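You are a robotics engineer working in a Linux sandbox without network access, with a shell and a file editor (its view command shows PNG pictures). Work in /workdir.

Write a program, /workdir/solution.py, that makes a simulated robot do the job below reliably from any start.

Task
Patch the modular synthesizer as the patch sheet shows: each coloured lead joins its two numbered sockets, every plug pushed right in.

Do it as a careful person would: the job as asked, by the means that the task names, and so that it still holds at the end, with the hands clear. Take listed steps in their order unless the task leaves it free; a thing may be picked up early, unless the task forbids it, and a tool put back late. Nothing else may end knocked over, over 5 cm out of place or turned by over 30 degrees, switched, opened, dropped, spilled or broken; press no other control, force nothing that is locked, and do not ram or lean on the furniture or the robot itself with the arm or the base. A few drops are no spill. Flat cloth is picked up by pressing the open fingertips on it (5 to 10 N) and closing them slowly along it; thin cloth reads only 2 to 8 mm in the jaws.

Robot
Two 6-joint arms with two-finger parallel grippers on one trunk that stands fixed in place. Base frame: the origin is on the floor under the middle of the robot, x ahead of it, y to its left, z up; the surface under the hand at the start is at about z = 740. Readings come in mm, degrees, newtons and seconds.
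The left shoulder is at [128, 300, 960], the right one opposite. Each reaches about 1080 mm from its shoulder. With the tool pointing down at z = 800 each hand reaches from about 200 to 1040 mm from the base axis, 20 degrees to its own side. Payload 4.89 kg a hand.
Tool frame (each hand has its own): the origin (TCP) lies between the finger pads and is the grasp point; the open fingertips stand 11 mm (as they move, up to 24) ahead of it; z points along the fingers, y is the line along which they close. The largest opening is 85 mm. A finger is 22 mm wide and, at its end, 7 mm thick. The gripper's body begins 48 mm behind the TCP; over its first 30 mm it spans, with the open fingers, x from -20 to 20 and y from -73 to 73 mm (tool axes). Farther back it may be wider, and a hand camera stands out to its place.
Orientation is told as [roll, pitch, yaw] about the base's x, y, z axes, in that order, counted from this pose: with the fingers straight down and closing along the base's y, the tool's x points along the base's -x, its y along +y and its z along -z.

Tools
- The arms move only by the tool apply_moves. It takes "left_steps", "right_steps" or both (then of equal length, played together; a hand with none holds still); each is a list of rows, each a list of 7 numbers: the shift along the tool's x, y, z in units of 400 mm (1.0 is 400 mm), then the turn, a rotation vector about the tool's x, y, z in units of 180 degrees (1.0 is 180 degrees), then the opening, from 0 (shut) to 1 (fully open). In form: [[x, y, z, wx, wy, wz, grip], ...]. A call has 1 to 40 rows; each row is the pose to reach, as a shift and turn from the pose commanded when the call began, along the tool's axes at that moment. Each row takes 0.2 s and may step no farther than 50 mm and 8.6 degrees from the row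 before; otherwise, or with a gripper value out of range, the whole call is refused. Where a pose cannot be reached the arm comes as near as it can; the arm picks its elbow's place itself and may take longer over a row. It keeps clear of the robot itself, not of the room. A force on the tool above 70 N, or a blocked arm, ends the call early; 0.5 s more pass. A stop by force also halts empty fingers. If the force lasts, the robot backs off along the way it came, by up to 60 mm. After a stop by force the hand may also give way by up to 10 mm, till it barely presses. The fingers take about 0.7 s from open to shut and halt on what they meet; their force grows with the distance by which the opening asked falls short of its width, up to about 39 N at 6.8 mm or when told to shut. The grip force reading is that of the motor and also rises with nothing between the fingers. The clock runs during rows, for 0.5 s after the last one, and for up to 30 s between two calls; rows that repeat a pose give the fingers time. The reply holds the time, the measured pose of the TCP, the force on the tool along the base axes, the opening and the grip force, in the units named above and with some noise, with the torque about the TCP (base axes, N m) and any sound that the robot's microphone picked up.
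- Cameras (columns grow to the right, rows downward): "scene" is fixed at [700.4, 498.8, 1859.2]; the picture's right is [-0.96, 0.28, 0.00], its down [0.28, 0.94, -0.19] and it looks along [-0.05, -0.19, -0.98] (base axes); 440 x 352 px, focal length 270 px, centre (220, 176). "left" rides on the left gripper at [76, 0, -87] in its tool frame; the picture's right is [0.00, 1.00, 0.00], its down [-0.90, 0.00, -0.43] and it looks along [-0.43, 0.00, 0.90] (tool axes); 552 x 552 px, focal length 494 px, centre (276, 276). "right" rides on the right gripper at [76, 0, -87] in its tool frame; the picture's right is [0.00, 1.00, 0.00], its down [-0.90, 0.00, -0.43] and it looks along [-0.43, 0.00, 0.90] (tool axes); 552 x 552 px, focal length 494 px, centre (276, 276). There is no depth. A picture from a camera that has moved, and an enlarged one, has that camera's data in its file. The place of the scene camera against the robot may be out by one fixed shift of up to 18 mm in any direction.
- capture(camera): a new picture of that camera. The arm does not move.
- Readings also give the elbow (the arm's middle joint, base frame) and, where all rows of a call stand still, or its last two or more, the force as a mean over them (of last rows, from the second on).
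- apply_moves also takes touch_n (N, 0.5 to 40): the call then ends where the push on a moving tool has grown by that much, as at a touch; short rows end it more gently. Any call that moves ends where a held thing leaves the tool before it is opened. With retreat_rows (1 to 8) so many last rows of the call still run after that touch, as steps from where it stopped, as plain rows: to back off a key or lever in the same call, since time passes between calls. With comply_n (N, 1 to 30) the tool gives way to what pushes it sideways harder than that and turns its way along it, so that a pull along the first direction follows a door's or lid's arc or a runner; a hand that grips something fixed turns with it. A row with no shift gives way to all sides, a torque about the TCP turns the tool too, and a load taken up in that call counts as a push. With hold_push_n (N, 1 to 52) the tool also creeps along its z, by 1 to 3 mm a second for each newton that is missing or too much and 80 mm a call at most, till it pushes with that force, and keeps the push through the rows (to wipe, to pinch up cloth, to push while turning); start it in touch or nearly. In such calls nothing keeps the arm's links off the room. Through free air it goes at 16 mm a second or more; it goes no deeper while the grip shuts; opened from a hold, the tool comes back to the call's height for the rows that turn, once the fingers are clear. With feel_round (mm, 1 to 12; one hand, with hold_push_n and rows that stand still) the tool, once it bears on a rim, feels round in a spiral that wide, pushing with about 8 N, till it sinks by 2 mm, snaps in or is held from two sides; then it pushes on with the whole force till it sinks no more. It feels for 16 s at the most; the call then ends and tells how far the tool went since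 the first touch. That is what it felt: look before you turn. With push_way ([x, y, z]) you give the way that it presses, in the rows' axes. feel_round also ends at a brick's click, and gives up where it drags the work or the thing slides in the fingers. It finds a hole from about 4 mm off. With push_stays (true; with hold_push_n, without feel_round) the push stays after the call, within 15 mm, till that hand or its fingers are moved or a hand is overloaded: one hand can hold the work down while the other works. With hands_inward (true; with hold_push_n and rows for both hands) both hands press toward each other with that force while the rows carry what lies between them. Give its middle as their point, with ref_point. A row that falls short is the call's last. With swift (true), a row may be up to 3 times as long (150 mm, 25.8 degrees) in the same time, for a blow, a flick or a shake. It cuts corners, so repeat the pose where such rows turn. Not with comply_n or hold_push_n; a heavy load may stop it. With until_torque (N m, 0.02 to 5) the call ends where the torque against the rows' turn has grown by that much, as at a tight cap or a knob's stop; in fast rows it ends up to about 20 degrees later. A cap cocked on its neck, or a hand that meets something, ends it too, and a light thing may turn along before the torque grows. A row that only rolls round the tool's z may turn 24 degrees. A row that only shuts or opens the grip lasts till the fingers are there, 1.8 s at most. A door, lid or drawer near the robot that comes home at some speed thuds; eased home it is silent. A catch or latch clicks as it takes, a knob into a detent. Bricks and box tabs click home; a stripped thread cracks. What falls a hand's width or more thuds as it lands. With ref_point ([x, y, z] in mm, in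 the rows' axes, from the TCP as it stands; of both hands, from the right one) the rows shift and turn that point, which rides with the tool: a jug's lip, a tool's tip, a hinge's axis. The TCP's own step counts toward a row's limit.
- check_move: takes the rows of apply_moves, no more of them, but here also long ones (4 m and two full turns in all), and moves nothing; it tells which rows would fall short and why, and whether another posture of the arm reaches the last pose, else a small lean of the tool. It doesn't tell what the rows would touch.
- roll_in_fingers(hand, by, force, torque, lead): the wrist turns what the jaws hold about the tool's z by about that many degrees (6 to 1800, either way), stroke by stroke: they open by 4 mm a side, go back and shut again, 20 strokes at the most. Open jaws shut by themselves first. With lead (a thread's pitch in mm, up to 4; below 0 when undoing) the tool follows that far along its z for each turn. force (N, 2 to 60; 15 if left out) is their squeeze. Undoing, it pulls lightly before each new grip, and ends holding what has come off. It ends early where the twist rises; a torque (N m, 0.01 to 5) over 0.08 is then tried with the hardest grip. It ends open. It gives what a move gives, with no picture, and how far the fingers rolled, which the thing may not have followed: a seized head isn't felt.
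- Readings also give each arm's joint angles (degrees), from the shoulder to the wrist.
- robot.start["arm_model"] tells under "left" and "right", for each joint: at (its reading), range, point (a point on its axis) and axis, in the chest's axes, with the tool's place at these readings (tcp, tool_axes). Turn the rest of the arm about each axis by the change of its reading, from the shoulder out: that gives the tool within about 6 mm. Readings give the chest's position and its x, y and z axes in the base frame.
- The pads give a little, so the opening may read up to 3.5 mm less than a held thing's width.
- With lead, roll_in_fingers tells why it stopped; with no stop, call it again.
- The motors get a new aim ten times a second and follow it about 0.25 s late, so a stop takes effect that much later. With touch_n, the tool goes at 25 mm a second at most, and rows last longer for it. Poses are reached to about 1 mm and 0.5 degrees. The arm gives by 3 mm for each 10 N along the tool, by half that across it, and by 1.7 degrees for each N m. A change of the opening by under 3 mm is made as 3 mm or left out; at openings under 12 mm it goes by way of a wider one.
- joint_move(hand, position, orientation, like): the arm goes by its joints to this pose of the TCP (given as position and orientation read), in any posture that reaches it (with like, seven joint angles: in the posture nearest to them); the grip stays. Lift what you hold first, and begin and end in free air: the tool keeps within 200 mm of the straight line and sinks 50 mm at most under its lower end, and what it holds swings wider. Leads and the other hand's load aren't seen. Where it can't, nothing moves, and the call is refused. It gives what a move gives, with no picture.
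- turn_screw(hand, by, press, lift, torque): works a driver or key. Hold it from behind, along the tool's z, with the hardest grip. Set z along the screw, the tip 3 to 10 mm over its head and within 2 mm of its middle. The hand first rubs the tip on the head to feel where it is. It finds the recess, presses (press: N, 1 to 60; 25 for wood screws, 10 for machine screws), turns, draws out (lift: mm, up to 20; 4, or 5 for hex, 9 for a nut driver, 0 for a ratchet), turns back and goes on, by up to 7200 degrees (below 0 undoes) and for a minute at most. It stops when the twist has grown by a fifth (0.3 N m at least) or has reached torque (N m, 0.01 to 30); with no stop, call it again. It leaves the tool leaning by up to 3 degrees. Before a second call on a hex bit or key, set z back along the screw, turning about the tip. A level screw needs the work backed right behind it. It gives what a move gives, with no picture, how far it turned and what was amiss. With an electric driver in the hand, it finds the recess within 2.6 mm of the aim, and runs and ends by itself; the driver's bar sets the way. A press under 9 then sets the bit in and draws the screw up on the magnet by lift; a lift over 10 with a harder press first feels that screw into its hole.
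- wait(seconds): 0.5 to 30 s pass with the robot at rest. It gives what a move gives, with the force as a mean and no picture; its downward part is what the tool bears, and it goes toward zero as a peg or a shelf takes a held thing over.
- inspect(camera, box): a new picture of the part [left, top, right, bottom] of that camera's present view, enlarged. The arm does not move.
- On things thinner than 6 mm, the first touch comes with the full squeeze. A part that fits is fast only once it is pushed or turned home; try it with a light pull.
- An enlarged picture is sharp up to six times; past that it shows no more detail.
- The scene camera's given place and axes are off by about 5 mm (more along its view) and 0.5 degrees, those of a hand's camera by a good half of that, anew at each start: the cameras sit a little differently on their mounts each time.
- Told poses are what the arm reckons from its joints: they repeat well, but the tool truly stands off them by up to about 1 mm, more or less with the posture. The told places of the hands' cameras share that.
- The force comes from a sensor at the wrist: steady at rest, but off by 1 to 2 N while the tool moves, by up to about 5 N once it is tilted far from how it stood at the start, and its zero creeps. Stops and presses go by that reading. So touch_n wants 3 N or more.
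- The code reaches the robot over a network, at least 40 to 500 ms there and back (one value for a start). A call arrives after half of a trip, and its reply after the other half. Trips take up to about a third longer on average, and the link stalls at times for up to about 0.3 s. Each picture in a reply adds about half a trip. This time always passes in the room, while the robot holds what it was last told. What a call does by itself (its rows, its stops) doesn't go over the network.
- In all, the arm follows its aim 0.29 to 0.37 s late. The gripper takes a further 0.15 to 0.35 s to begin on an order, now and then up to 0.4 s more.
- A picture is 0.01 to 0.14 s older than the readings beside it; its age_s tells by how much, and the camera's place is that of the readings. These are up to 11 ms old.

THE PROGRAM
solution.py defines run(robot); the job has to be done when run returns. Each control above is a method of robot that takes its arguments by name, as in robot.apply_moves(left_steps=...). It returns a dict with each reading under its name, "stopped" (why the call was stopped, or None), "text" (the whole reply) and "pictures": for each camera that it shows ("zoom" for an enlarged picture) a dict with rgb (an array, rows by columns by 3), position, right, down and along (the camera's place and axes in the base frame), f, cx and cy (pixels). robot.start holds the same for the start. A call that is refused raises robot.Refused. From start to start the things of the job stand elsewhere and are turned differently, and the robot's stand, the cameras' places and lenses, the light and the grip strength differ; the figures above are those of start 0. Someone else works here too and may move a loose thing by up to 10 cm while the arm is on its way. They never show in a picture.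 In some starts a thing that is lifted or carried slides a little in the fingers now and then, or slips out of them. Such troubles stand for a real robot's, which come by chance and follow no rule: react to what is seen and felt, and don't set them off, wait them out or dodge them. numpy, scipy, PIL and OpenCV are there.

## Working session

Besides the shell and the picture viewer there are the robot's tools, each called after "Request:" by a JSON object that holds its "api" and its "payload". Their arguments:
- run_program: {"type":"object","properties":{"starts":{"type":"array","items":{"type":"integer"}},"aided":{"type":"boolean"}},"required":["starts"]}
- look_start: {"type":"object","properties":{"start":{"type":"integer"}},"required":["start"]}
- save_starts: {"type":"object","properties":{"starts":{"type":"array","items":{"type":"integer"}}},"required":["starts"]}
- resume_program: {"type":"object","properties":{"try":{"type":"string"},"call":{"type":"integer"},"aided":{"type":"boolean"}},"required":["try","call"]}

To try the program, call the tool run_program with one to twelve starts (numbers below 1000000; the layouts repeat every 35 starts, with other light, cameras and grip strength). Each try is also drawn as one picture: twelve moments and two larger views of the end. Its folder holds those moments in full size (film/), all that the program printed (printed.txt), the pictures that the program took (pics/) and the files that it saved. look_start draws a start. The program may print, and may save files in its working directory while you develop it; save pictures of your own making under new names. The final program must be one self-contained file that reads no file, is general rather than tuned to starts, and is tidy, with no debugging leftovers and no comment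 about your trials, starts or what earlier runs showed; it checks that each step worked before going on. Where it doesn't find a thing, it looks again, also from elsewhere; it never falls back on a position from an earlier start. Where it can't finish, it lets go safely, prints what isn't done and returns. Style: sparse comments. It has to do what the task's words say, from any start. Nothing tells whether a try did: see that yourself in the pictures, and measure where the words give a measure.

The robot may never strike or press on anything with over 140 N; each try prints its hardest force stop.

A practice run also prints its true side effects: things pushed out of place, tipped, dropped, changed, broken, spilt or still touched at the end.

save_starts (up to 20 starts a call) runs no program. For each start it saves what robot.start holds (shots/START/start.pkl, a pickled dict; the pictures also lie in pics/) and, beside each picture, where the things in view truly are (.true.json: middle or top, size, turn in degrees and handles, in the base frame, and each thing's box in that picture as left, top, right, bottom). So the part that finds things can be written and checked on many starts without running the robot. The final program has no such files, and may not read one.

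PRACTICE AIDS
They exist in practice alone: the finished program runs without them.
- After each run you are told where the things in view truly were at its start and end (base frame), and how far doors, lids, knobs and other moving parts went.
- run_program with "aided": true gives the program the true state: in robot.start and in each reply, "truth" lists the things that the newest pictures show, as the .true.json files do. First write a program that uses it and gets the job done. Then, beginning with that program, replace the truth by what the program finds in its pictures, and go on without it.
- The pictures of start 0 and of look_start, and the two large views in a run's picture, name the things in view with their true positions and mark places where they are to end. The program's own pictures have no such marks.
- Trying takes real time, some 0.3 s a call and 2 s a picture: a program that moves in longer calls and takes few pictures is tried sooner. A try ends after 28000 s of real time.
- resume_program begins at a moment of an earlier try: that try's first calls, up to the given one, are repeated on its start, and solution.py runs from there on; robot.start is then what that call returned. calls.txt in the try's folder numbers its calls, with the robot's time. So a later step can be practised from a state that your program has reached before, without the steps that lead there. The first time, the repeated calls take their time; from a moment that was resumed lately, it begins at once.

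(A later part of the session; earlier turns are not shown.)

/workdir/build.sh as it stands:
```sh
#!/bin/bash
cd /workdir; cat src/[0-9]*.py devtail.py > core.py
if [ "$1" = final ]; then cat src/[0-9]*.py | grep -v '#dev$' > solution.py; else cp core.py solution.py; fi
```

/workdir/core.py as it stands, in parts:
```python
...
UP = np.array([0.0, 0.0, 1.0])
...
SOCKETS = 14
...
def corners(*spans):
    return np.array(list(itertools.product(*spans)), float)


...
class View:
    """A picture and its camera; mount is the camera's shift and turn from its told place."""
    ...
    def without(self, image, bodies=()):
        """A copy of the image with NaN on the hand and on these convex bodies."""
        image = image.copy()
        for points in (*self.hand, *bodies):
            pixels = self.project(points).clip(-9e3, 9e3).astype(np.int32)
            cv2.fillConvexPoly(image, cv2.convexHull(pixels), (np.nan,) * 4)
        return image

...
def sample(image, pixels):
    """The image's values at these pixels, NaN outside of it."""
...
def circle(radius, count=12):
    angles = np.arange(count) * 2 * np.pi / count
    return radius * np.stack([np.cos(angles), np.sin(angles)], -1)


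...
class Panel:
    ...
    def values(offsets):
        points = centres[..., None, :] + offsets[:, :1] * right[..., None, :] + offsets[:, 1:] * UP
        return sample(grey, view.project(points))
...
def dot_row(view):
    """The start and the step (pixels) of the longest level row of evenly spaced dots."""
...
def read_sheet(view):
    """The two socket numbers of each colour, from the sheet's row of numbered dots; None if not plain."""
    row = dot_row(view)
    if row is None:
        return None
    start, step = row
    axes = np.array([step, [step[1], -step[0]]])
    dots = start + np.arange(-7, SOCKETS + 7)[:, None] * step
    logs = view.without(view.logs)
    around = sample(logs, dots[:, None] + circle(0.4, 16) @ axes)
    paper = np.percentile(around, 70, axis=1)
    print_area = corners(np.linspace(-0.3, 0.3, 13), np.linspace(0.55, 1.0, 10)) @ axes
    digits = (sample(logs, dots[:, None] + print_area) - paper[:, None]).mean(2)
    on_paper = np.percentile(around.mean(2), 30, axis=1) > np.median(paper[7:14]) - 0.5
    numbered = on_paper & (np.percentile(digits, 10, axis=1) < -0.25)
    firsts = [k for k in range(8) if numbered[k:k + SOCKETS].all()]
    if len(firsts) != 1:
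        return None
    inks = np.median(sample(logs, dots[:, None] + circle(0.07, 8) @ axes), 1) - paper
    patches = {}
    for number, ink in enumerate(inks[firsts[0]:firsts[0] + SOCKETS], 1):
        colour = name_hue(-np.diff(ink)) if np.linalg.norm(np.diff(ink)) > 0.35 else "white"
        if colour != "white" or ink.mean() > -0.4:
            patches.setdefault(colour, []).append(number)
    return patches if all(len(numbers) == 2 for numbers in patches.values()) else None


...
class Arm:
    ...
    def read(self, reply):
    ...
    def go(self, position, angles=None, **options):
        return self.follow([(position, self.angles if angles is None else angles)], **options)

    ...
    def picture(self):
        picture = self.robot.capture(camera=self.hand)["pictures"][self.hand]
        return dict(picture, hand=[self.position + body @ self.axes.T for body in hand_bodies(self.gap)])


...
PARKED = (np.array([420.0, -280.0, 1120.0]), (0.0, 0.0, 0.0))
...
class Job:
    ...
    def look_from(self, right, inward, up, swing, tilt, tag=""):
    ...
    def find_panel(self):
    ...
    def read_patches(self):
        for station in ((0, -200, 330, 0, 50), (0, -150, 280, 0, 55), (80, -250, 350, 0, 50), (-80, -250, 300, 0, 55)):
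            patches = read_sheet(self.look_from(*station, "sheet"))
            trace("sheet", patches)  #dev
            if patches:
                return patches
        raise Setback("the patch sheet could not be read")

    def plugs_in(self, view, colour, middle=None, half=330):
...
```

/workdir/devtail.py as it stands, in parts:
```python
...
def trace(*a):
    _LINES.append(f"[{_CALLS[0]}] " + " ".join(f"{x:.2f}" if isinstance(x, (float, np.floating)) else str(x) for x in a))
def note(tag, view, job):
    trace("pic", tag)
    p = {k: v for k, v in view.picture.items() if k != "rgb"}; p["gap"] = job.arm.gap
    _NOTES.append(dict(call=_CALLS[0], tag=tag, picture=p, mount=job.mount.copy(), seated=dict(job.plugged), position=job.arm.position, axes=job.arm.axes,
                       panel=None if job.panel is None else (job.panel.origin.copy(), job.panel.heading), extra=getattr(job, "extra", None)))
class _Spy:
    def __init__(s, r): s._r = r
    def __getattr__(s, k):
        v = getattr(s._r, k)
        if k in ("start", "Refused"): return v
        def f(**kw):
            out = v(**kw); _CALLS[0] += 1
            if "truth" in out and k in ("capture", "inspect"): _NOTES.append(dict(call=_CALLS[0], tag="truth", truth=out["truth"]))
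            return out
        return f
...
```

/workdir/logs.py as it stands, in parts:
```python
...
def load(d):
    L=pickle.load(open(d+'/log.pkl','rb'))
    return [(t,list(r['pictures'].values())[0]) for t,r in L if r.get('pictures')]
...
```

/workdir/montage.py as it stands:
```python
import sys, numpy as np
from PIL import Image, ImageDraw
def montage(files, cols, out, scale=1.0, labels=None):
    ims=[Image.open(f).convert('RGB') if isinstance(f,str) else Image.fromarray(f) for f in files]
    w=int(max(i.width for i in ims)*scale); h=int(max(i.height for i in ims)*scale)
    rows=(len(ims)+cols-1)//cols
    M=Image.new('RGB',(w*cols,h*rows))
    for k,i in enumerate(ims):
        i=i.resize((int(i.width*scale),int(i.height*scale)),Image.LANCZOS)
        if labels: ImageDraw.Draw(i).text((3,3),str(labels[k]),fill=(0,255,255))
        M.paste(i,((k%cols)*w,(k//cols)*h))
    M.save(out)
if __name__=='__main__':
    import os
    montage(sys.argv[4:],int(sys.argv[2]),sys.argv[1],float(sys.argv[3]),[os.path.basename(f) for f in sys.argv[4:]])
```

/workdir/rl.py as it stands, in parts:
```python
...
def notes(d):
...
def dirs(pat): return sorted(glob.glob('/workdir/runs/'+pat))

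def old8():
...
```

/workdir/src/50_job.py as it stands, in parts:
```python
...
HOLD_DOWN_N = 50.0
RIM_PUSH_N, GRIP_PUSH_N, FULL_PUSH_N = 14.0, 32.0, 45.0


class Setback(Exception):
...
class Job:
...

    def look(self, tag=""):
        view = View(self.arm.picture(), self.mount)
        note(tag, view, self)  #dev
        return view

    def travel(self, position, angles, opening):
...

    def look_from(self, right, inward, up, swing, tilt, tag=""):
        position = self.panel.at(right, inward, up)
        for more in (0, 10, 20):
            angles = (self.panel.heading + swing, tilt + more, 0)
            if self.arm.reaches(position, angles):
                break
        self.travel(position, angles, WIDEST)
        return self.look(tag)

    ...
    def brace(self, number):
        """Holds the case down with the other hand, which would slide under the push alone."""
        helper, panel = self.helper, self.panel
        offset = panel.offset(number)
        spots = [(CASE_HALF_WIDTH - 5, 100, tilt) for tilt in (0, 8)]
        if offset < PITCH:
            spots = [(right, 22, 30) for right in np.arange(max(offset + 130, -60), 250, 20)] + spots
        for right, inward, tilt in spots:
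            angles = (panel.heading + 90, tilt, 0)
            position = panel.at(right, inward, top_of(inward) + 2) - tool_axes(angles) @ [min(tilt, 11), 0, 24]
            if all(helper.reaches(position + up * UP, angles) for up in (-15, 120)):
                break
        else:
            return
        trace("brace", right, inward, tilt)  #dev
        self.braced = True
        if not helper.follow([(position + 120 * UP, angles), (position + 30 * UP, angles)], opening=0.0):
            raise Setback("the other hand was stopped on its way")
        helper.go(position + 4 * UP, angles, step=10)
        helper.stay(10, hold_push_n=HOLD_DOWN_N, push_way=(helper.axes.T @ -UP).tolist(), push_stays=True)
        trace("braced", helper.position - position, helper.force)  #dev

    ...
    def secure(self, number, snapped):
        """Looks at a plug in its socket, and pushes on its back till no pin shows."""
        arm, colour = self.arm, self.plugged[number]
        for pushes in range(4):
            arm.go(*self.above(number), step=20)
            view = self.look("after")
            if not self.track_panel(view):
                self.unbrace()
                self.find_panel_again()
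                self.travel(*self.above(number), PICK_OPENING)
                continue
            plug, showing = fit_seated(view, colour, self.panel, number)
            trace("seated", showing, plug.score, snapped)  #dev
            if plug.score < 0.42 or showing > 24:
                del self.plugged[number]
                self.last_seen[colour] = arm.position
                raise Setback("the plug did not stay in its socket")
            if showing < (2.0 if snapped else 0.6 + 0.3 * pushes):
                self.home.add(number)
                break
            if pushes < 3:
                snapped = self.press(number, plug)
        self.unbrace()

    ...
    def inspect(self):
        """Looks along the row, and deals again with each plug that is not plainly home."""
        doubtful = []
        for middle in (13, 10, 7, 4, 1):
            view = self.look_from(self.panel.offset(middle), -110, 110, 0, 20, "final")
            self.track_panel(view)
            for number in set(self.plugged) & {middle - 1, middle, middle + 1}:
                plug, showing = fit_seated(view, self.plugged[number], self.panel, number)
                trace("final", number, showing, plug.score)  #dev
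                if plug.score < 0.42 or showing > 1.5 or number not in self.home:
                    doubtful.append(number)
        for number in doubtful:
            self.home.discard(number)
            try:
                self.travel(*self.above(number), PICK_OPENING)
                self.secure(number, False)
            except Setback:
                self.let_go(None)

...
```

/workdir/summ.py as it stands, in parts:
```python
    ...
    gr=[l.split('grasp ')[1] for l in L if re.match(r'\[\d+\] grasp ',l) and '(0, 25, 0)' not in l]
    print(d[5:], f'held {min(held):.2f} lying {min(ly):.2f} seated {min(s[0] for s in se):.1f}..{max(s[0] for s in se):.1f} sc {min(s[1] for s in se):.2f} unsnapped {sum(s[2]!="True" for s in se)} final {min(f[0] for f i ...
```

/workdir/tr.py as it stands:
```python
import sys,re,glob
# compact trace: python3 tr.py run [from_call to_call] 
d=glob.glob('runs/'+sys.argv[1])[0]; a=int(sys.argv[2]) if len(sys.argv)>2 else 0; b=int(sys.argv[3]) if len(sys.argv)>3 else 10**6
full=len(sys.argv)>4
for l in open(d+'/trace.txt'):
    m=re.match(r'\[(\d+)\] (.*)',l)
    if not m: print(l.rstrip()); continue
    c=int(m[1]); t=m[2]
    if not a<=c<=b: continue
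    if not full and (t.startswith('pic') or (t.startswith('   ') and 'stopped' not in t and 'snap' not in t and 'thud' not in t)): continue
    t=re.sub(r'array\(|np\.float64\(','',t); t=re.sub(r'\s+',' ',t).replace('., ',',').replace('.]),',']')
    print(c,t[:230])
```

```bash
cd /workdir && cat heldstat.py; head -30 exp5.py exp6.py exp7.py exp_state.py; sed -n 1,12p runs/013_start44/calls.txt; cat runs/013_start44/printed.txt
```

```text
import sys,re
from rl import *
for d in dirs(sys.argv[1]):
    print(d[-10:])
    tr=open(d+'/trace.txt').read()
    cols={int(m[1]):m[2] for m in re.finditer(r'\[(\d+)\] == (\w+)',tr)}
    held={int(m[1]):m for m in re.finditer(r'\[(\d+)\] held \[(.*?)\] \[(.*?)\] -> \[(.*?)\] \[(.*?)\] (\S+)',tr)}
    line=''
    for n in notes(d):
        if n['call'] in held and n['truth']:
            c=cols[max(k for k in cols if k<=n['call'])]; m=held[n['call']]
            cen,tip=[np.array(m[i].split(),float) for i in (4,5)]
            P=[t for t in n['truth'] if t['name']==c+' synthesizer plug']
            if not P: continue
            t=min(P,key=lambda t:np.linalg.norm(np.array(t['centre'])-n['position']))
            ax=direction(t['yaw']+90,t['tilt']-90)
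            a=n['axes'].T@ax; tc=n['axes'].T@(np.array(t['centre'])-9*ax-n['position'])
            e=unit(tip-cen)
            if n['tag']=='held1':
                print(line); line=f"{n['call']:4d} {c[:3]} "
            if len(line)<150: line+=f"| T {np.degrees(np.arctan2(a[2],-a[0])):.1f} ({tc[0]:.0f},{tc[2]:.0f}) E {np.degrees(np.arctan2(e[2],-e[0])):.1f} ({cen[0]:.0f},{cen[2]:.0f}) {m[6]} "
    print(line)
==> exp5.py <==
def run(robot):
    L=Arm(robot,'left'); Rr=Arm(robot,'right')
    try:
        Rr.go([420,-280,1121],R0)
        n=hv(-45); u=np.cross(n,UP); c=np.array([810,205,0.])
        p0=L.p
        L.go(p0,toolR(0,25)); L.cap('s0')
        L.go(p0,toolR(-45,25)); L.cap('s45')
        L.go(c-n*260+UP*1050,toolR(-45,40)); L.cap('sheet')
        L.go(c-n*260+UP*930,toolR(-45,30)); L.cap('wide')
        L.go(c-n*150+u*170+UP*880,toolR(-45,30)); L.cap('cal')
        L.go(c-n*150+u*170+UP*900,toolR(-5,10)); L.cap('cal')
        L.go(c-n*120+u*330+UP*930,toolR(-45,0)); L.cap('trayR')
        L.go(c-n*120+u*330+UP*870,toolR(-45,30)); L.cap('trayR30')
        L.go(c-n*110+UP*900,toolR(-45,0)); L.cap('cal')
        L.go(c-n*110+UP*860,toolR(-45,45)); L.cap('cal')
        L.go(c-n*150-u*170+UP*880,toolR(-45,30)); L.cap('cal')
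        L.go(c-n*150-u*170+UP*900,toolR(-85,10)); L.cap('cal')
        L.go(c-n*140-u*270+UP*930,toolR(-45,15)); L.cap('trayL')
        L.go(c-n*120-u*270+UP*870,toolR(-45,30)); L.cap('trayL30')
        L.go(c-n*220+UP*850,toolR(-45,0),g=22/85); L.cap('fing')
    finally:
        pickle.dump(L.log,open('log.pkl','wb'))

==> exp6.py <==

def _run(robot):
    print([k for k in robot.start])
    job = Job(robot); arm = job.arm; arm.opening = 0.0
    job.mount = np.array(MOUNT); job.panel = panel = Panel(*PANEL); inward = panel.inward
    hole = panel.socket(8)
    def true_hold():
        r = robot.capture(camera="left")
        t = min([t for t in r["truth"] if t["name"] == "blue synthesizer plug"], key=lambda t: np.linalg.norm(np.array(t["centre"]) - arm.position))
        ax = direction(t["yaw"] + 90, t["tilt"] - 90)
        h = Plug(arm.axes.T @ (np.array(t["centre"]) - 9 * ax - arm.position) * [1, 0, 1], arm.axes.T @ ax * [1, 0, 1])
        trace("true", h.centre, np.degrees(np.arctan2(h.axis[2], -h.axis[0])))
        return h
    for dp, dy, du in ((0, 0, 0), (3, 0, 0), (-3, 0, 0), (0, 2.5, 0), (5, 0, 0), (-5, 0, 0), (0, 0, 1.5), (0, 0, -2.5)):
        job.held = true_hold()
        trace("=====", dp, dy, du)
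        angles = np.array(held_pose(job.held, hole, panel.heading)[1]) + [dy, dp, 0]
        def at(d): return hole + d * inward + du * UP - tool_axes(angles) @ job.held.tip
        arm.go(at(-14), angles); arm.go(at(-4), angles, step=5)
        f0, t0 = arm.force, arm.torque
        stuck = 0
        for k in range(22):
            force, torque, depth = arm.force - f0, arm.torque - t0, job.depth()
            push = -force @ inward
            pivot = arm.position + arm.axes @ job.held.tip - max(depth, 0) / 2 * inward
            torque = torque + np.cross(arm.position - pivot, force) / 1000
            torque -= torque @ inward * inward
            side = force + push * inward
            trace(f"d {depth:.1f} push {push:.1f} side {side@panel.right:.1f} {side[2]:.1f} T {torque@panel.right:.2f} {torque[2]:.2f} ang", arm.angles, "tip", (panel.local(arm.position + arm.axes @ job.held.tip) - panel.local(hole))[[0, 2]])
            if depth > 22.5: break

==> exp7.py <==

def _run(robot):
    job = Job(robot); job.arm.opening = PICK_OPENING; job.helper.opening = 0.0
    job.mount = np.array(MOUNT); job.panel = Panel(*PANEL); job.braced = True
    job.track_panel = lambda view: True
    job.plugged = {9: "green", 3: "green", 7: "red", 1: "red", 8: "blue"}
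    job.secure(8, False)
    job.travel(*job.above(1), PICK_OPENING)
    plug, showing = fit_seated(job.look("x"), "red", job.panel, 1)
    job.press(1, plug)
    job.secure(1, True)
    job.travel(*job.above(9), PICK_OPENING)
    trace(fit_seated(job.look("x"), "green", job.panel, 9)[1])

==> exp_state.py <==

MOUNT=[2.2018601630196866, 1.2925117480832236, -6.25054954045972, -0.09243811117481286, 0.27401051262679765, 0.22251201364294032]
PANEL=([812.3523812123086, 204.68000520102112, 786.0977423739648],-44.960469195660124)
1 2.5 s apply_moves
2 5.0 s apply_moves
3 5.1 s capture
4 6.7 s apply_moves
5 6.8 s capture
6 9.0 s apply_moves
7 9.1 s capture
8 11.1 s apply_moves
9 11.2 s capture
10 13.8 s apply_moves
11 13.9 s capture
12 17.0 s apply_moves
All plugs are home.
```

```bash
cd /workdir && cp -r src src_013 && python3 - <<'EOF'
import re
s=open('src/50_job.py').read()
s=s.replace('''    def look(self, tag=""):
        view = View(self.arm.picture(), self.mount)
        note(tag, view, self)  #dev
        return view
''','''    def look(self):
        return View(self.arm.picture(), self.mount)
''')
s=s.replace('swing, tilt, tag=""):','swing, tilt):').replace('return self.look(tag)','return self.look()')
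s=re.sub(r'self\.look\("\w+"\)','self.look()',s)
s=re.sub(r', "(row|cal|again|sheet|over|final|end)"\)',')',s)
s=s.replace('''            self.look()  #dev
''','''            trace("miss"), self.look()  #dev
''')
s=s.replace('''        helper.go(position + 4 * UP, angles, step=10)
''','''        helper.go(position - 10 * UP, angles, step=5, touch_n=15.0)
''')
s=s.replace('if plug.score < 0.42 or showing > 24:','if plug.score < SEATED_SCORE or showing > 24:')
s=s.replace('if plug.score < 0.42 or showing > 1.5','if plug.score < SEATED_SCORE or showing > 1.5')
s=s.replace('''RIM_PUSH_N, GRIP_PUSH_N, FULL_PUSH_N = 14.0, 32.0, 45.0
''','''RIM_PUSH_N, GRIP_PUSH_N, FULL_PUSH_N = 14.0, 32.0, 45.0
SEATED_SCORE = 0.36
''')
open('src/50_job.py','w').write(s)
d=open('devtail.py').read()
d=d.replace('class _Spy:','''import sys as _sys
_look = Job.look
def _dev_look(self):
    view = _look(self)
    f = _sys._getframe(1)
    while f.f_code.co_name in ("look_from", "<listcomp>"): f = f.f_back
    name, high = f.f_code.co_name, self.arm.position[2] > 850
    tag = dict(find_panel="row", survey="cal", find_panel_again="again", read_patches="sheet", sightings="over", run="over", secure="after", inspect="final",
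               pick="held1" if self.arm.opening == 0 else "far" if high else "near", insert="check" if high else "held2").get(name, name)
    note(tag, view, self)
    return view
Job.look = _dev_look
class _Spy:''')
open('devtail.py','w').write(d)
EOF
sed -i "s/'pic miss' in l/'] miss' in l/" summ.py; diff src_013/50_job.py src/50_job.py; ./build.sh; python3 -c "import core"
```

```text
6a7
> SEATED_SCORE = 0.36
25,28c26,27
<     def look(self, tag=""):
<         view = View(self.arm.picture(), self.mount)
<         note(tag, view, self)  #dev
<         return view
---
>     def look(self):
>         return View(self.arm.picture(), self.mount)
39c38
<     def look_from(self, right, inward, up, swing, tilt, tag=""):
---
>     def look_from(self, right, inward, up, swing, tilt):
46c45
<         return self.look(tag)
---
>         return self.look()
53c52
<             row = find_row(self.look("sweep"), height)
---
>             row = find_row(self.look(), height)
59c58
<                 row = find_row(self.look_from(0, -back, 300, 0, 25, "row"), height) or row
---
>                 row = find_row(self.look_from(0, -back, 300, 0, 25), height) or row
66c65
<         pictures = [self.look_from(*station, "cal").picture for station in stations]
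---
>         pictures = [self.look_from(*station).picture for station in stations]
82c81
<             view = self.look_from(right, -260, 200, 0, 25, "again")
---
>             view = self.look_from(right, -260, 200, 0, 25)
91c90
<             patches = read_sheet(self.look_from(*station, "sheet"))
---
>             patches = read_sheet(self.look_from(*station))
113c112
<             view = self.look_from(np.clip(right, -340, 380), np.clip(inward, -330, -120), 230, 0, 0, "over")
---
>             view = self.look_from(np.clip(right, -340, 380), np.clip(inward, -330, -120), 230, 0, 0)
144c143
<         far = self.look("far")
---
>         far = self.look()
151c150
<         plug = fit_lying([far, self.look("near")], colour, plug, (2.5, 2.5, 2.0, 4.0, 5.0), EDGES)
---
>         plug = fit_lying([far, self.look()], colour, plug, (2.5, 2.5, 2.0, 4.0, 5.0), EDGES)
167c166
<         self.check_held(colour, self.look("held1"))
---
>         self.check_held(colour, self.look())
240c239
<         helper.go(position + 4 * UP, angles, step=10)
---
>         helper.go(position - 10 * UP, angles, step=5, touch_n=15.0)
260c259
<         view = self.look("check")
---
>         view = self.look()
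270c269
<             view = self.look("held2")
---
>             view = self.look()
283c282
<             self.look("miss")  #dev
---
>             trace("miss"), self.look()  #dev
319c318
<             view = self.look("after")
---
>             view = self.look()
327c326
<             if plug.score < 0.42 or showing > 24:
---
>             if plug.score < SEATED_SCORE or showing > 24:
396c395
<             view = self.look_from(self.panel.offset(middle), -110, 110, 0, 20, "final")
---
>             view = self.look_from(self.panel.offset(middle), -110, 110, 0, 20)
401c400
<                 if plug.score < 0.42 or showing > 1.5 or number not in self.home:
---
>                 if plug.score < SEATED_SCORE or showing > 1.5 or number not in self.home:
419c418
<         views = [self.look_from(right, -250, 230, 0, 0, "over") for right in (300, -300)]
---
>         views = [self.look_from(right, -250, 230, 0, 0) for right in (300, -300)]
433c432
<         self.look_from(0, -250, 230, 0, 0, "end")  #dev
---
>         self.look_from(0, -250, 230, 0, 0)  #dev
```

Request:
{"api": "run_program", "payload": {"starts": [54,55], "aided": true}}

```text
start 54: the program ran to its end; ended at 1094 s after 527 calls; force stops 0; side effects: none; picture: runs/014_start54/film.png
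truly, at the start (base frame, mm): blue synthesizer lead middle [477.0, 235.0, 749.0]; blue synthesizer plug middle [584.0, 157.0, 753.0], turned -135.0 degrees; blue synthesizer plug middle [555.0, 128.0, 753.0], turned -135.0 degrees; red synthesizer lead middle [889.0, 670.0, 749.0]; red synthesizer plug middle [998.0, 596.0, 753.0], turned -133.0 degrees; red synthesizer plug middle [970.0, 566.0, 753.0], turned -133.0 degrees; purple synthesizer lead middle [419.0, 177.0, 749.0]; purple synthesizer plug middle [526.0, 99.0, 753.0], turned -135.0 degrees; purple synthesizer plug middle [497.0, 70.0, 753.0], turned -135.0 degrees; green synthesizer lead middle [833.0, 610.0, 749.0]; green synthesizer plug middle [942.0, 536.0, 753.0], turned -133.0 degrees; green synthesizer plug middle [914.0, 506.0, 753.0], turned -133.0 degrees; white synthesizer lead middle [361.0, 119.0, 749.0]; white synthesizer plug middle [468.0, 41.0, 753.0], turned -135.0 degrees; white synthesizer plug middle [439.0, 12.0, 753.0], turned -135.0 degrees; yellow synthesizer lead middle [777.0, 550.0, 749.0]
truly, at the end (base frame, mm): blue synthesizer lead middle [631.0, 283.0, 765.0]; blue synthesizer plug middle [759.0, 233.0, 788.0], turned -135.0 degrees; blue synthesizer plug middle [679.0, 152.0, 788.0], turned -135.0 degrees; red synthesizer lead middle [785.0, 420.0, 768.0]; red synthesizer plug middle [947.0, 421.0, 788.0], turned -135.0 degrees; red synthesizer plug middle [786.0, 259.0, 788.0], turned -135.0 degrees; purple synthesizer lead middle [590.0, 244.0, 765.0]; purple synthesizer plug middle [705.0, 179.0, 788.0], turned -135.0 degrees; purple synthesizer plug middle [652.0, 125.0, 788.0], turned -135.0 degrees; green synthesizer lead middle [731.0, 367.0, 768.0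]; green synthesizer plug middle [893.0, 367.0, 788.0], turned -135.0 degrees; green synthesizer plug middle [732.0, 206.0, 788.0], turned -135.0 degrees; white synthesizer lead middle [525.0, 179.0, 768.0]; white synthesizer plug middle [625.0, 98.0, 788.0], turned -135.0 degrees; white synthesizer plug middle [598.0, 71.0, 788.0], turned -135.0 degrees; yellow synthesizer lead middle [748.0, 401.0, 763.0]
All plugs are home.

start 55: the program ran to its end; ended at 49 s after 28 calls; force stops 0; side effects: none; picture: runs/014_start55/film.png
truly, at the start (base frame, mm): blue synthesizer lead middle [491.0, 197.0, 749.0]; blue synthesizer plug middle [600.0, 122.0, 753.0], turned -133.0 degrees; blue synthesizer plug middle [572.0, 92.0, 753.0], turned -133.0 degrees; red synthesizer lead middle [930.0, 635.0, 749.0]; red synthesizer plug middle [1040.0, 562.0, 753.0], turned -132.0 degrees; red synthesizer plug middle [1012.0, 532.0, 753.0], turned -132.0 degrees; purple synthesizer lead middle [435.0, 137.0, 749.0]; purple synthesizer plug middle [543.0, 62.0, 753.0], turned -133.0 degrees; purple synthesizer plug middle [515.0, 33.0, 753.0], turned -133.0 degrees; green synthesizer lead middle [874.0, 574.0, 749.0]; green synthesizer plug middle [984.0, 501.0, 753.0], turned -132.0 degrees; green synthesizer plug middle [957.0, 471.0, 753.0], turned -132.0 degrees; white synthesizer lead middle [378.0, 78.0, 749.0]; white synthesizer plug middle [487.0, 3.0, 753.0], turned -133.0 degrees; white synthesizer plug middle [459.0, -27.0, 753.0], turned -133.0 degrees; yellow synthesizer lead middle [819.0, 514.0, 749.0]
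truly, at the end (base frame, mm): blue synthesizer lead middle [491.0, 197.0, 749.0]; blue synthesizer plug middle [600.0, 122.0, 753.0], turned -133.0 degrees; blue synthesizer plug middle [572.0, 92.0, 753.0], turned -133.0 degrees; red synthesizer lead middle [930.0, 635.0, 749.0]; red synthesizer plug middle [1040.0, 562.0, 753.0], turned -132.0 degrees; red synthesizer plug middle [1012.0, 532.0, 753.0], turned -132.0 degrees; purple synthesizer lead middle [435.0, 137.0, 749.0]; purple synthesizer plug middle [543.0, 62.0, 753.0], turned -133.0 degrees; purple synthesizer plug middle [515.0, 33.0, 753.0], turned -133.0 degrees; green synthesizer lead middle [874.0, 574.0, 749.0]; green synthesizer plug middle [984.0, 501.0, 753.0], turned -132.0 degrees; green synthesizer plug middle [957.0, 471.0, 753.0], turned -132.0 degrees; white synthesizer lead middle [378.0, 78.0, 749.0]; white synthesizer plug middle [487.0, 3.0, 753.0], turned -133.0 degrees; white synthesizer plug middle [459.0, -27.0, 753.0], turned -133.0 degrees; yellow synthesizer lead middle [819.0, 514.0, 749.0]
Stopped early: the patch sheet could not be read
Not done: no lead is plugged in.
```

```bash
cd /workdir && python3 summ.py '014_start54'; grep -B1 braced runs/014_start54/trace.txt | cut -c1-120 | head -8; python3 tr.py 014_start55; python3 - <<'EOF'
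from rl import *
from montage import montage
N=notes('014_start55')
montage([n['file'] for n in N if n['tag']=='sheet'],2,'view/m.png',1.0)
EOF
```

```text
014_start54 held 0.61 lying 0.66 seated -0.6..0.3 sc 0.70 unsnapped 0 final -0.5..0.1 sc 0.69 track 0.74 push 14..27 short 1.2 [] miss 0 [] [527] cpu 85.02
[39]    r 102.10 [739.8 170.9 860.8] [45.2 31.6 -0.9] F [-12.4  -4.2  48.9] gap 0.00  
[39] braced [-0.2 -0.7 -0.8] [-12.4  -4.2  48.9]
--
[82]    r 190.10 [792.7 224.7 860.6] [45.4 31.6 -0.8] F [-12.1  -4.8  49.2] gap 0.00  
[82] braced [-1.1 -0.4 -1. ] [-12.1  -4.8  49.2]
--
[122]    r 272.20 [649.  -29.2 881.1] [45.   0.2 -0.5] F [-11.3  -4.1  50.1] gap 0.00  
[122] braced [-0.1  0.3  1.5] [-11.3  -4.1  50.1]
3 row [818.6 220.3 787. ] -44.71 13
5 row [804. 210.4 787. ] -44.79 14
19 cal [-1. 0.3 -0.5 -0.5 0.3 0.1] [812.4 205.3 787.4] -45.00 {1, 2, 3, 4, 5, 6, 7, 8, 9, 10, 11, 12, 13, 14}
21 sheet None
23 sheet None
25 sheet None
27 sheet None
28 cpu 10.72
```

View /workdir/view/m.png

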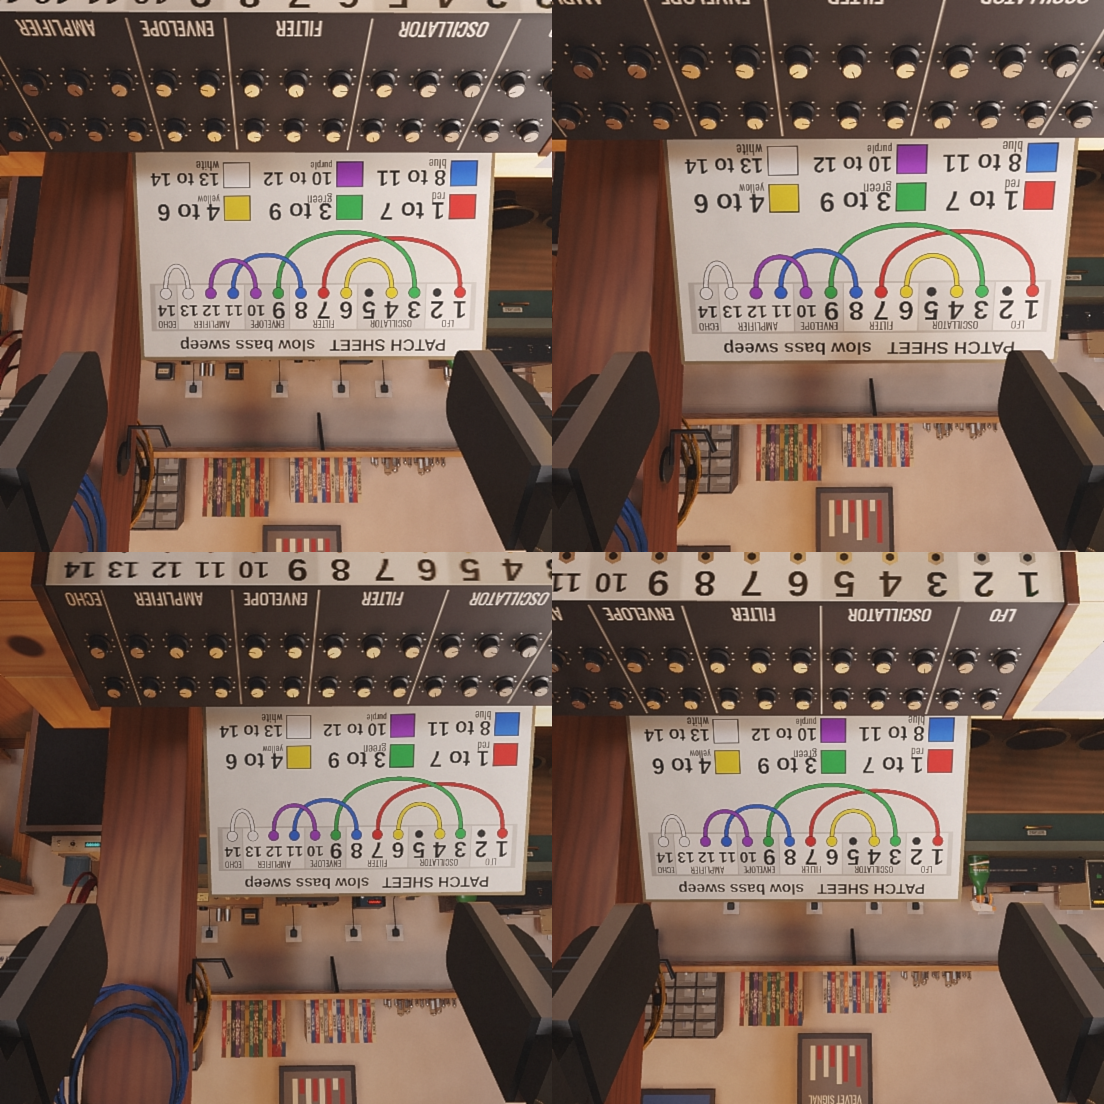

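```bash
cd /workdir && cat > t_sheet.py <<'EOF'
from rl import *
import sys
np.set_printoptions(precision=2)
for n in notes(sys.argv[1]):
    if n['tag']!='sheet': continue
    v=view(n); row=dot_row(v); print(row)
    if row is None: continue
    start, step = row
    axes = np.array([step, [step[1], -step[0]]])
    dots = start + np.arange(-7, SOCKETS + 7)[:, None] * step
    logs = v.without(v.logs)
    around = sample(logs, dots[:, None] + circle(0.4, 16) @ axes)
    paper = np.percentile(around, 70, axis=1)
    print_area = corners(np.linspace(-0.3, 0.3, 13), np.linspace(0.55, 1.0, 10)) @ axes
    digits = (sample(logs, dots[:, None] + print_area) - paper[:, None]).mean(2)
    print(np.percentile(around.mean(2), 30, axis=1) - np.median(paper[7:14]))
    print(np.percentile(digits, 10, axis=1))
    inks = np.median(sample(logs, dots[:, None] + circle(0.07, 8) @ axes), 1) - paper
    print(inks[7:21].T)
EOF
python3 t_sheet.py 014_start55; grep -h "\] sheet" runs/0{09,10,13,14}*/trace.txt | cut -c1-20 | sort | uniq -c
```

```text
[[459.76 292.24]
 [-22.67   0.12]]
[  nan   nan   nan   nan -1.2  -1.21 -0.38 -0.04 -0.01 -0.06 -0.05 -0.09 -0.06 -0.09 -0.1  -0.17 -0.15 -0.09 -0.11 -0.12 -0.22 -1.1  -1.33 -0.96 -0.98 -1.11 -1.2    nan]
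[  nan   nan   nan   nan -0.31 -0.36 -0.95 -0.84 -0.77 -0.75 -0.96 -0.9  -0.9  -0.78 -0.92 -0.9  -0.68 -0.63 -0.59 -0.67 -0.69 -1.06 -0.41  0.03  0.02 -0.03 -0.01   nan]
[[-0.05 -1.08 -0.97  0.03 -1.12 -0.01 -0.07 -1.13 -1.04 -0.26 -1.15 -0.35 -0.01  0.06]
 [-1.   -1.11 -0.14 -0.03 -1.13 -0.08 -1.13 -0.63 -0.2  -0.93 -0.69 -1.02 -0.    0.07]
 [-1.05 -1.1  -0.72 -1.18 -1.12 -1.25 -1.15 -0.03 -0.83 -0.05 -0.04 -0.14  0.02  0.09]]
[[480.18 290.63]
 [-25.15   0.23]]
[  nan   nan   nan   nan   nan -1.16 -0.31 -0.08 -0.02 -0.05 -0.04 -0.1  -0.08 -0.06 -0.14 -0.19 -0.16 -0.09 -0.1  -0.11 -0.21 -1.09 -1.32 -0.93 -0.98 -1.12   nan   nan]
[  nan   nan   nan   nan   nan -0.53 -1.37 -0.77 -0.84 -0.8  -0.99 -1.06 -1.09 -0.95 -1.08 -1.14 -0.84 -0.73 -0.7  -0.71 -0.81 -1.06 -0.44  0.02 -0.05 -0.02   nan   nan]
[[-0.05 -1.03 -0.94  0.03 -1.12 -0.01 -0.06 -1.18 -1.07 -0.27 -1.18 -0.35 -0.01  0.06]
 [-0.93 -1.06 -0.13 -0.03 -1.14 -0.08 -1.15 -0.69 -0.2  -0.97 -0.71 -1.05  0.    0.07]
 [-0.98 -1.05 -0.7  -1.17 -1.12 -1.29 -1.18 -0.04 -0.86 -0.06 -0.04 -0.13  0.02  0.09]]
[[502.28 281.27]
 [-20.79   0.22]]
[  nan   nan   nan   nan   nan   nan -0.41 -0.06 -0.02 -0.06 -0.04 -0.09 -0.06 -0.06 -0.1  -0.16 -0.14 -0.09 -0.1  -0.11 -0.21 -0.79 -1.22 -0.87 -0.92 -0.96 -1.08 -1.06]
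[  nan   nan   nan   nan   nan   nan -0.88 -0.69 -0.7  -0.66 -0.84 -0.82 -0.91 -0.73 -0.83 -0.9  -0.56 -0.64 -0.57 -0.61 -0.63 -0.91 -0.1   0.01  0.01 -0.02  0.01 -0.32]
[[-0.05 -1.07 -0.95  0.03 -1.09 -0.01 -0.07 -1.13 -1.03 -0.27 -1.15 -0.34 -0.01  0.06]
 [-0.97 -1.1  -0.14 -0.03 -1.12 -0.08 -1.14 -0.64 -0.2  -0.93 -0.68 -1.01  0.    0.07]
 [-1.02 -1.1  -0.71 -1.14 -1.1  -1.25 -1.16 -0.04 -0.83 -0.06 -0.04 -0.14  0.02  0.09]]
[[385.59 289.21]
 [-21.12   0.04]]
[-1.2  -1.2  -0.95 -1.2  -1.15 -1.13 -0.35 -0.01  0.01 -0.08 -0.05 -0.1  -0.09 -0.07 -0.12 -0.17 -0.14 -0.08 -0.09 -0.11 -0.21 -1.05 -1.3  -1.03 -1.12   nan   nan   nan]
[-0.62 -0.6  -0.6  -0.57 -0.59 -0.49 -0.87 -0.9  -0.77 -0.76 -0.93 -0.91 -0.89 -0.78 -0.9  -0.94 -0.63 -0.65 -0.6  -0.59 -0.62 -1.01 -0.43 -0.03 -0.09   nan   nan   nan]
[[-0.06 -1.13 -0.99  0.03 -1.14 -0.01 -0.08 -1.14 -1.06 -0.28 -1.2  -0.35 -0.01  0.06]
 [-1.04 -1.16 -0.14 -0.03 -1.17 -0.08 -1.15 -0.65 -0.2  -0.97 -0.72 -1.05  0.    0.07]
 [-1.08 -1.16 -0.75 -1.21 -1.15 -1.28 -1.17 -0.03 -0.85 -0.07 -0.05 -0.14  0.02  0.1 ]]
      1 [19] sheet None
      7 [19] sheet {'red': [
      4 [21] sheet None
     11 [21] sheet {'red': [
      4 [23] sheet None
      4 [25] sheet None
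      1 [27] sheet None
```

```bash
cd /workdir && grep -c "sheet None" runs/0{09,10,13,14}*/trace.txt | grep -v ":0"; cat > mksheets.py <<'EOF'
from rl import *
S=[]
for s,panel,V in old8():
    for t,v in V:
        if 'sheet' in t: S.append((f'8_{s}_{t}',v.picture))
for d in dirs('0[01][0-9]_*'):
    if int(d.split('/')[-1][:3])<9: continue
    try: N=notes(d)
    except Exception as e: continue
    for n in N:
        if n['tag']=='sheet': S.append((d.split('/')[-1]+f'_{n["call"]}',view(n).picture))
pickle.dump(S,open('sheets.pkl','wb')); print(len(S))
for name,p in S: 
    r=read_sheet(View(p)); print(name, r is not None, end='; ')
EOF
python3 mksheets.py
```

```text
runs/009_start0/trace.txt:1
runs/009_start1/trace.txt:3
runs/009_start3/trace.txt:3
runs/009_start5/trace.txt:3
runs/014_start55/trace.txt:4
44
8_1_sheet False; 8_13_sheet False; 8_16_sheet False; 8_18_sheet False; 8_20_sheet False; 8_22_sheet False; 8_24_sheet False; 8_3_sheet False; 8_30_sheet False; 8_5_sheet False; 8_7_sheet False; 8_9_sheet False; 009_start0_19 True; 009_start0_21 True; 009_start1_21 True; 009_start1_23 True; 009_start1_25 True; 009_start3_21 True; 009_start3_23 True; 009_start3_25 True; 009_start5_21 True; 009_start5_23 True; 009_start5_25 True; 010_start0_19 True; 010_start2_21 True; 010_start4_21 True; 010_start6_19 True; 013_start42_19 True; 013_start43_21 True; 013_start44_21 True; 013_start45_19 True; 013_start46_21 True; 013_start47_21 True; 013_start48_19 True; 013_start49_19 True; 013_start50_19 True; 013_start51_21 True; 013_start52_21 True; 013_start53_21 True; 014_start54_21 True; 014_start55_21 False; 014_start55_23 False; 014_start55_25 False; 014_start55_27 False; 
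```

```bash
cd /workdir && python3 - <<'EOF'
from rl import *
from montage import montage
S=pickle.load(open('sheets.pkl','rb'))
montage([np.ascontiguousarray(p['rgb'][...,:3]) for n,p in S[:3]+S[25:34]],4,'view/m.png',0.55,[n for n,p in S[:3]+S[25:34]])
EOF
```

```text
(no output)
```

View /workdir/view/m.png

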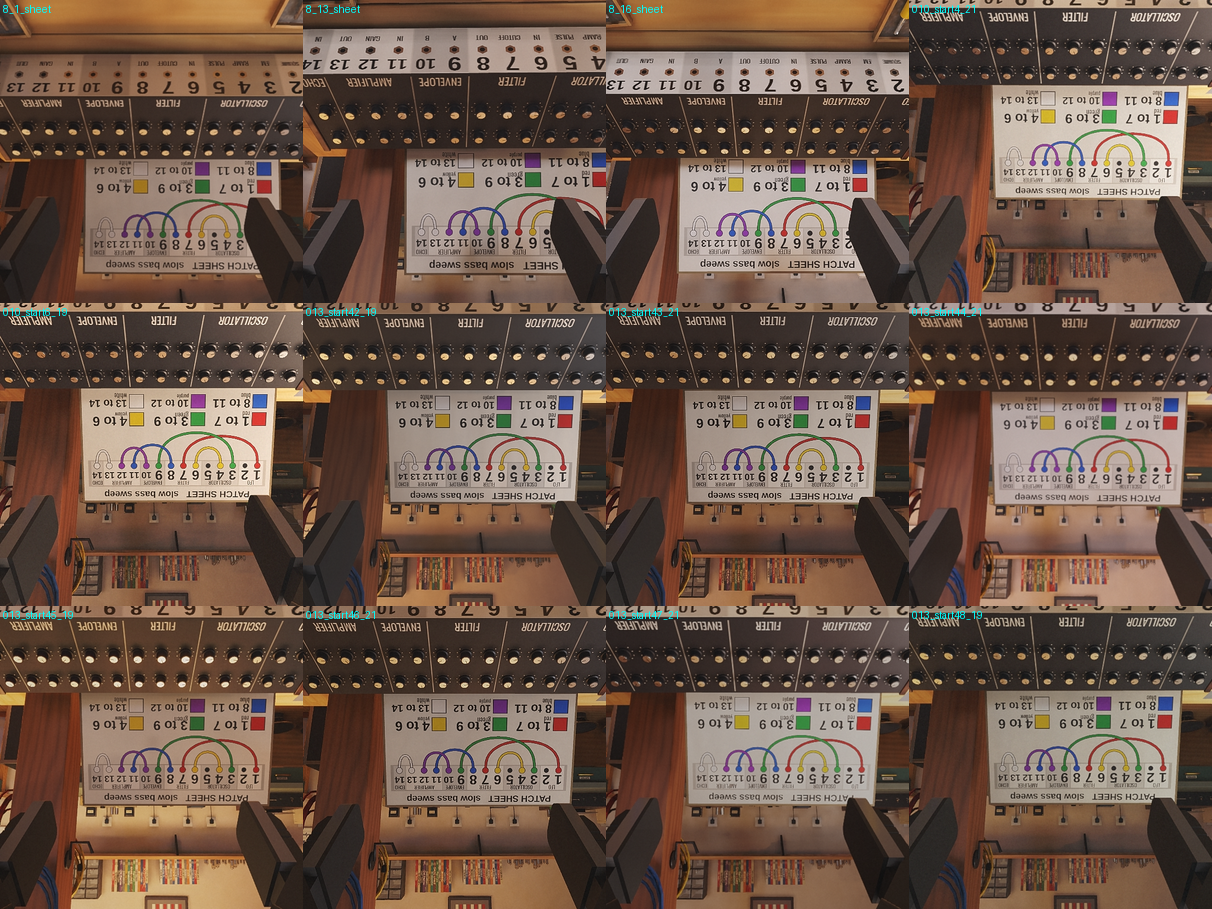

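```bash
cd /workdir && cat > t_sheet2.py <<'EOF'
from rl import *
np.set_printoptions(precision=2)
S=pickle.load(open('sheets.pkl','rb'))
for name,p in S[12:]:
    v=View(p); start,step=dot_row(v)
    axes = np.array([step, [step[1], -step[0]]])
    dots = start + np.arange(-7, SOCKETS + 7)[:, None] * step
    logs = v.without(v.logs)
    around = sample(logs, dots[:, None] + circle(0.4, 16) @ axes)
    paper = np.percentile(around, 70, axis=1)
    onp=np.percentile(around.mean(2), 30, axis=1) - np.median(paper[7:14])
    radii=np.linspace(0.1,0.3,7)
    rings=np.array([sample(logs, dots[:, None] + circle(r, 16) @ axes) for r in radii])
    dot=np.percentile((around-rings.min(0)).max(-1),25,axis=1)
    dot2=np.percentile((paper[:,None]-rings.min(0)).max(-1),10,axis=1)
    print_area = corners(np.linspace(-0.3, 0.3, 13), np.linspace(0.55, 1.0, 10)) @ axes
    digits = np.percentile((sample(logs, dots[:, None] + print_area) - paper[:, None]).mean(2),10,axis=1)
    print(name[4:], 'onp',onp[[6,21]],f'{onp[7:21].min():.2f}','dot',dot[[6,21]],f'{dot[7:21].min():.2f}','dot2',dot2[[6,21]],f'{dot2[7:21].min():.2f}','dig',digits[[6,21]],f'{digits[7:21].max():.2f}')
EOF
python3 t_sheet2.py
```

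```text
start0_19 onp [-0.68 -0.89] -0.23 dot [-0.08 -0.1 ] 0.21 dot2 [-0.03 -0.09] 0.21 dig [-1.37 -0.77] -0.83
start0_21 onp [-0.62 -0.88] -0.22 dot [-0.05 -0.09] 0.21 dot2 [-0.04 -0.09] 0.21 dig [-1.63 -0.87] -0.93
start1_21 onp [-0.66 -0.86] -0.29 dot [-0.13 -0.11] 0.10 dot2 [-0.07 -0.05] 0.10 dig [-1.1  -0.92] -0.58
start1_23 onp [-0.65 -0.88] -0.28 dot [-0.1  -0.05] 0.13 dot2 [-0.07 -0.09] 0.12 dig [-1.4  -0.55] -0.66
start1_25 onp [-0.71 -0.92] -0.27 dot [-0.1  -0.12] 0.07 dot2 [-0.06 -0.05] 0.07 dig [-0.78 -0.84] -0.53
start3_21 onp [-0.56 -0.96] -0.13 dot [-0.08 -0.07] 0.05 dot2 [-0.06 -0.06] 0.08 dig [-0.86 -1.04] -0.45
start3_23 onp [-0.52 -1.03] -0.14 dot [-0.09 -0.06] 0.07 dot2 [-0.08 -0.05] 0.09 dig [-1.07 -1.07] -0.52
start3_25 onp [-0.51 -0.65] -0.10 dot [-0.07 -0.06] 0.06 dot2 [-0.07 -0.06] 0.07 dig [-0.68 -0.8 ] -0.37
start5_21 onp [-0.63 -0.9 ] -0.18 dot [-0.13 -0.06] 0.13 dot2 [-0.11 -0.04] 0.12 dig [-0.88 -0.9 ] -0.66
start5_23 onp [-0.65 -0.9 ] -0.18 dot [-0.1  -0.03] 0.15 dot2 [-0.08 -0.06] 0.13 dig [-1.26 -0.81] -0.76
start5_25 onp [-0.7  -0.88] -0.20 dot [-0.12 -0.05] 0.09 dot2 [-0.07 -0.04] 0.09 dig [-1.07 -0.81] -0.60
start0_19 onp [-0.69 -0.84] -0.22 dot [-0.06 -0.08] 0.19 dot2 [-0.02 -0.12] 0.19 dig [-1.41 -0.65] -0.83
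start2_21 onp [-0.54 -0.84] -0.18 dot [-0.31 -0.04] 0.09 dot2 [-0.03 -0.03] 0.09 dig [-1.07 -0.75] -0.49
start4_21 onp [-0.57 -0.83] -0.17 dot [-0.08 -0.09] 0.14 dot2 [-0.04 -0.05] 0.11 dig [-1.17 -0.94] -0.65
start6_19 onp [-0.65 -0.79] -0.18 dot [-0.06 -0.09] 0.21 dot2 [-0.02 -0.05] 0.20 dig [-1.46 -1.03] -0.86
start42_19 onp [-0.75 -0.94] -0.29 dot [-0.13 -0.11] 0.18 dot2 [-0.05 -0.08] 0.15 dig [-1.38 -0.91] -0.78
start43_21 onp [-0.55 -0.84] -0.22 dot [-0.11  0.01] 0.19 dot2 [-0.07 -0.04] 0.17 dig [-1.12 -0.62] -0.93
start44_21 onp [-0.56 -0.72] -0.12 dot [-0.09 -0.1 ] 0.09 dot2 [-0.06 -0.04] 0.09 dig [-0.9 -0.8] -0.47
start45_19 onp [-0.7  -0.69] -0.15 dot [-0.09 -0.11] 0.15 dot2 [-0.07 -0.09] 0.12 dig [-1.11 -0.78] -0.68
start46_21 onp [-0.83 -0.73] -0.19 dot [-0.11 -0.11] 0.21 dot2 [-0.03 -0.17] 0.23 dig [-1.25 -0.57] -0.97
start47_21 onp [-0.6  -0.54] -0.12 dot [-0.05 -0.06] 0.10 dot2 [-0.01 -0.08] 0.10 dig [-1.11 -0.5 ] -0.54
start48_19 onp [-0.7  -0.87] -0.23 dot [-0.12 -0.09] 0.13 dot2 [-0.06 -0.07] 0.13 dig [-1.09 -0.68] -0.67
start49_19 onp [-0.61 -0.9 ] -0.22 dot [-0.18 -0.01] 0.15 dot2 [-0.08 -0.08] 0.16 dig [-1.02 -0.79] -0.73
start50_19 onp [-0.62 -0.8 ] -0.16 dot [-0.12 -0.03] 0.14 dot2 [-0.05 -0.02] 0.12 dig [-1.03 -0.68] -0.62
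start51_21 onp [-0.75 -0.8 ] -0.14 dot [-0.11 -0.09] 0.19 dot2 [-0.04 -0.1 ] 0.20 dig [-1.16 -0.65] -0.83
start52_21 onp [-0.63 -0.83] -0.18 dot [-0.13  0.  ] 0.27 dot2 [-0.11 -0.07] 0.28 dig [-1.03 -0.71] -0.93
start53_21 onp [-0.91 -0.57] -0.15 dot [-0.1 -0.1] 0.17 dot2 [-0.06 -0.14] 0.14 dig [-1.04 -0.58] -0.68
start54_21 onp [-0.81 -0.75] -0.20 dot [-0.06 -0.06] 0.11 dot2 [-0.03 -0.07] 0.11 dig [-1.29 -0.62] -0.60
start55_21 onp [-0.38 -1.1 ] -0.22 dot [-0.14 -0.08] 0.10 dot2 [-0.04 -0.05] 0.12 dig [-0.95 -1.06] -0.59
start55_23 onp [-0.31 -1.09] -0.21 dot [-0.09 -0.08] 0.13 dot2 [-0.04 -0.04] 0.13 dig [-1.37 -1.06] -0.70
start55_25 onp [-0.41 -0.79] -0.21 dot [-0.12 -0.1 ] 0.09 dot2 [-0.03 -0.03] 0.09 dig [-0.88 -0.91] -0.56
start55_27 onp [-0.35 -1.05] -0.21 dot [-0.17 -0.08] 0.10 dot2 [-0.04 -0.07] 0.11 dig [-0.87 -1.01] -0.59
```

```bash
cd /workdir && python3 - <<'EOF'
s=open('src/25_sheet.py').read()
a=s.index('    print_area = corners'); b=s.index('    inks = np.median')
s=s[:a]+'''    rims = np.min([sample(logs, dots[:, None] + circle(r, 16) @ axes) for r in np.linspace(0.1, 0.3, 7)], 0)
    ringed = np.percentile((around - rims).max(2), 25, axis=1)
    lightness = np.percentile(around.mean(2), 30, axis=1) - np.median(paper[7:14])
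    dotted = np.nan_to_num(ringed + 0.3 * lightness, nan=-1.0)
    worst = [dotted[k:k + SOCKETS].min() for k in range(8)]
    if max(worst) < -0.1:
        return None
    first = np.argmax(worst)
'''+s[b:]
s=s.replace('inks[firsts[0]:firsts[0] + SOCKETS]','inks[first:first + SOCKETS]')
s=s.replace("from the sheet's row of numbered dots","from the sheet's row of dots")
open('src/25_sheet.py','w').write(s)
EOF
./build.sh; python3 - <<'EOF'
from rl import *
S=pickle.load(open('sheets.pkl','rb'))
W={'red':[1,7],'green':[3,9],'yellow':[4,6],'blue':[8,11],'purple':[10,12],'white':[13,14]}
for name,p in S:
    r=read_sheet(View(p)); print(name[-12:], 'ok' if r==W else r, end='; ')
EOF
cat > exp8.py <<'EOF'

def _run(robot):
    job = Job(robot)
    job.helper.go(*PARKED, opening=0.0)
    job.find_panel()
    job.patches = job.read_patches()
    views = [job.look_from(right, -250, 230, 0, 0) for right in (300, -300)]
    n = {}
    for colour in job.patches:
        n[colour] = [round(plug.score, 2) for view in views for plug in job.plugs_in(view, colour)]
    print(list(job.patches.values()), n)
EOF
cat core.py exp8.py > solution.py
```

```text
8_1_sheet None; 8_13_sheet None; 8_16_sheet None; 8_18_sheet None; 8_20_sheet None; 8_22_sheet None; 8_24_sheet None; 8_3_sheet None; 8_30_sheet None; 8_5_sheet None; 8_7_sheet None; 8_9_sheet None; 09_start0_19 ok; 09_start0_21 ok; 09_start1_21 ok; 09_start1_23 ok; 09_start1_25 ok; 09_start3_21 ok; 09_start3_23 ok; 09_start3_25 ok; 09_start5_21 ok; 09_start5_23 ok; 09_start5_25 ok; 10_start0_19 ok; 10_start2_21 ok; 10_start4_21 ok; 10_start6_19 ok; 3_start42_19 ok; 3_start43_21 ok; 3_start44_21 ok; 3_start45_19 ok; 3_start46_21 ok; 3_start47_21 ok; 3_start48_19 ok; 3_start49_19 ok; 3_start50_19 ok; 3_start51_21 ok; 3_start52_21 ok; 3_start53_21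 ok; 4_start54_21 ok; 4_start55_21 ok; 4_start55_23 ok; 4_start55_25 ok; 4_start55_27 ok; 
```

```bash
cd /workdir && ./build.sh
```

```text
(no output)
```

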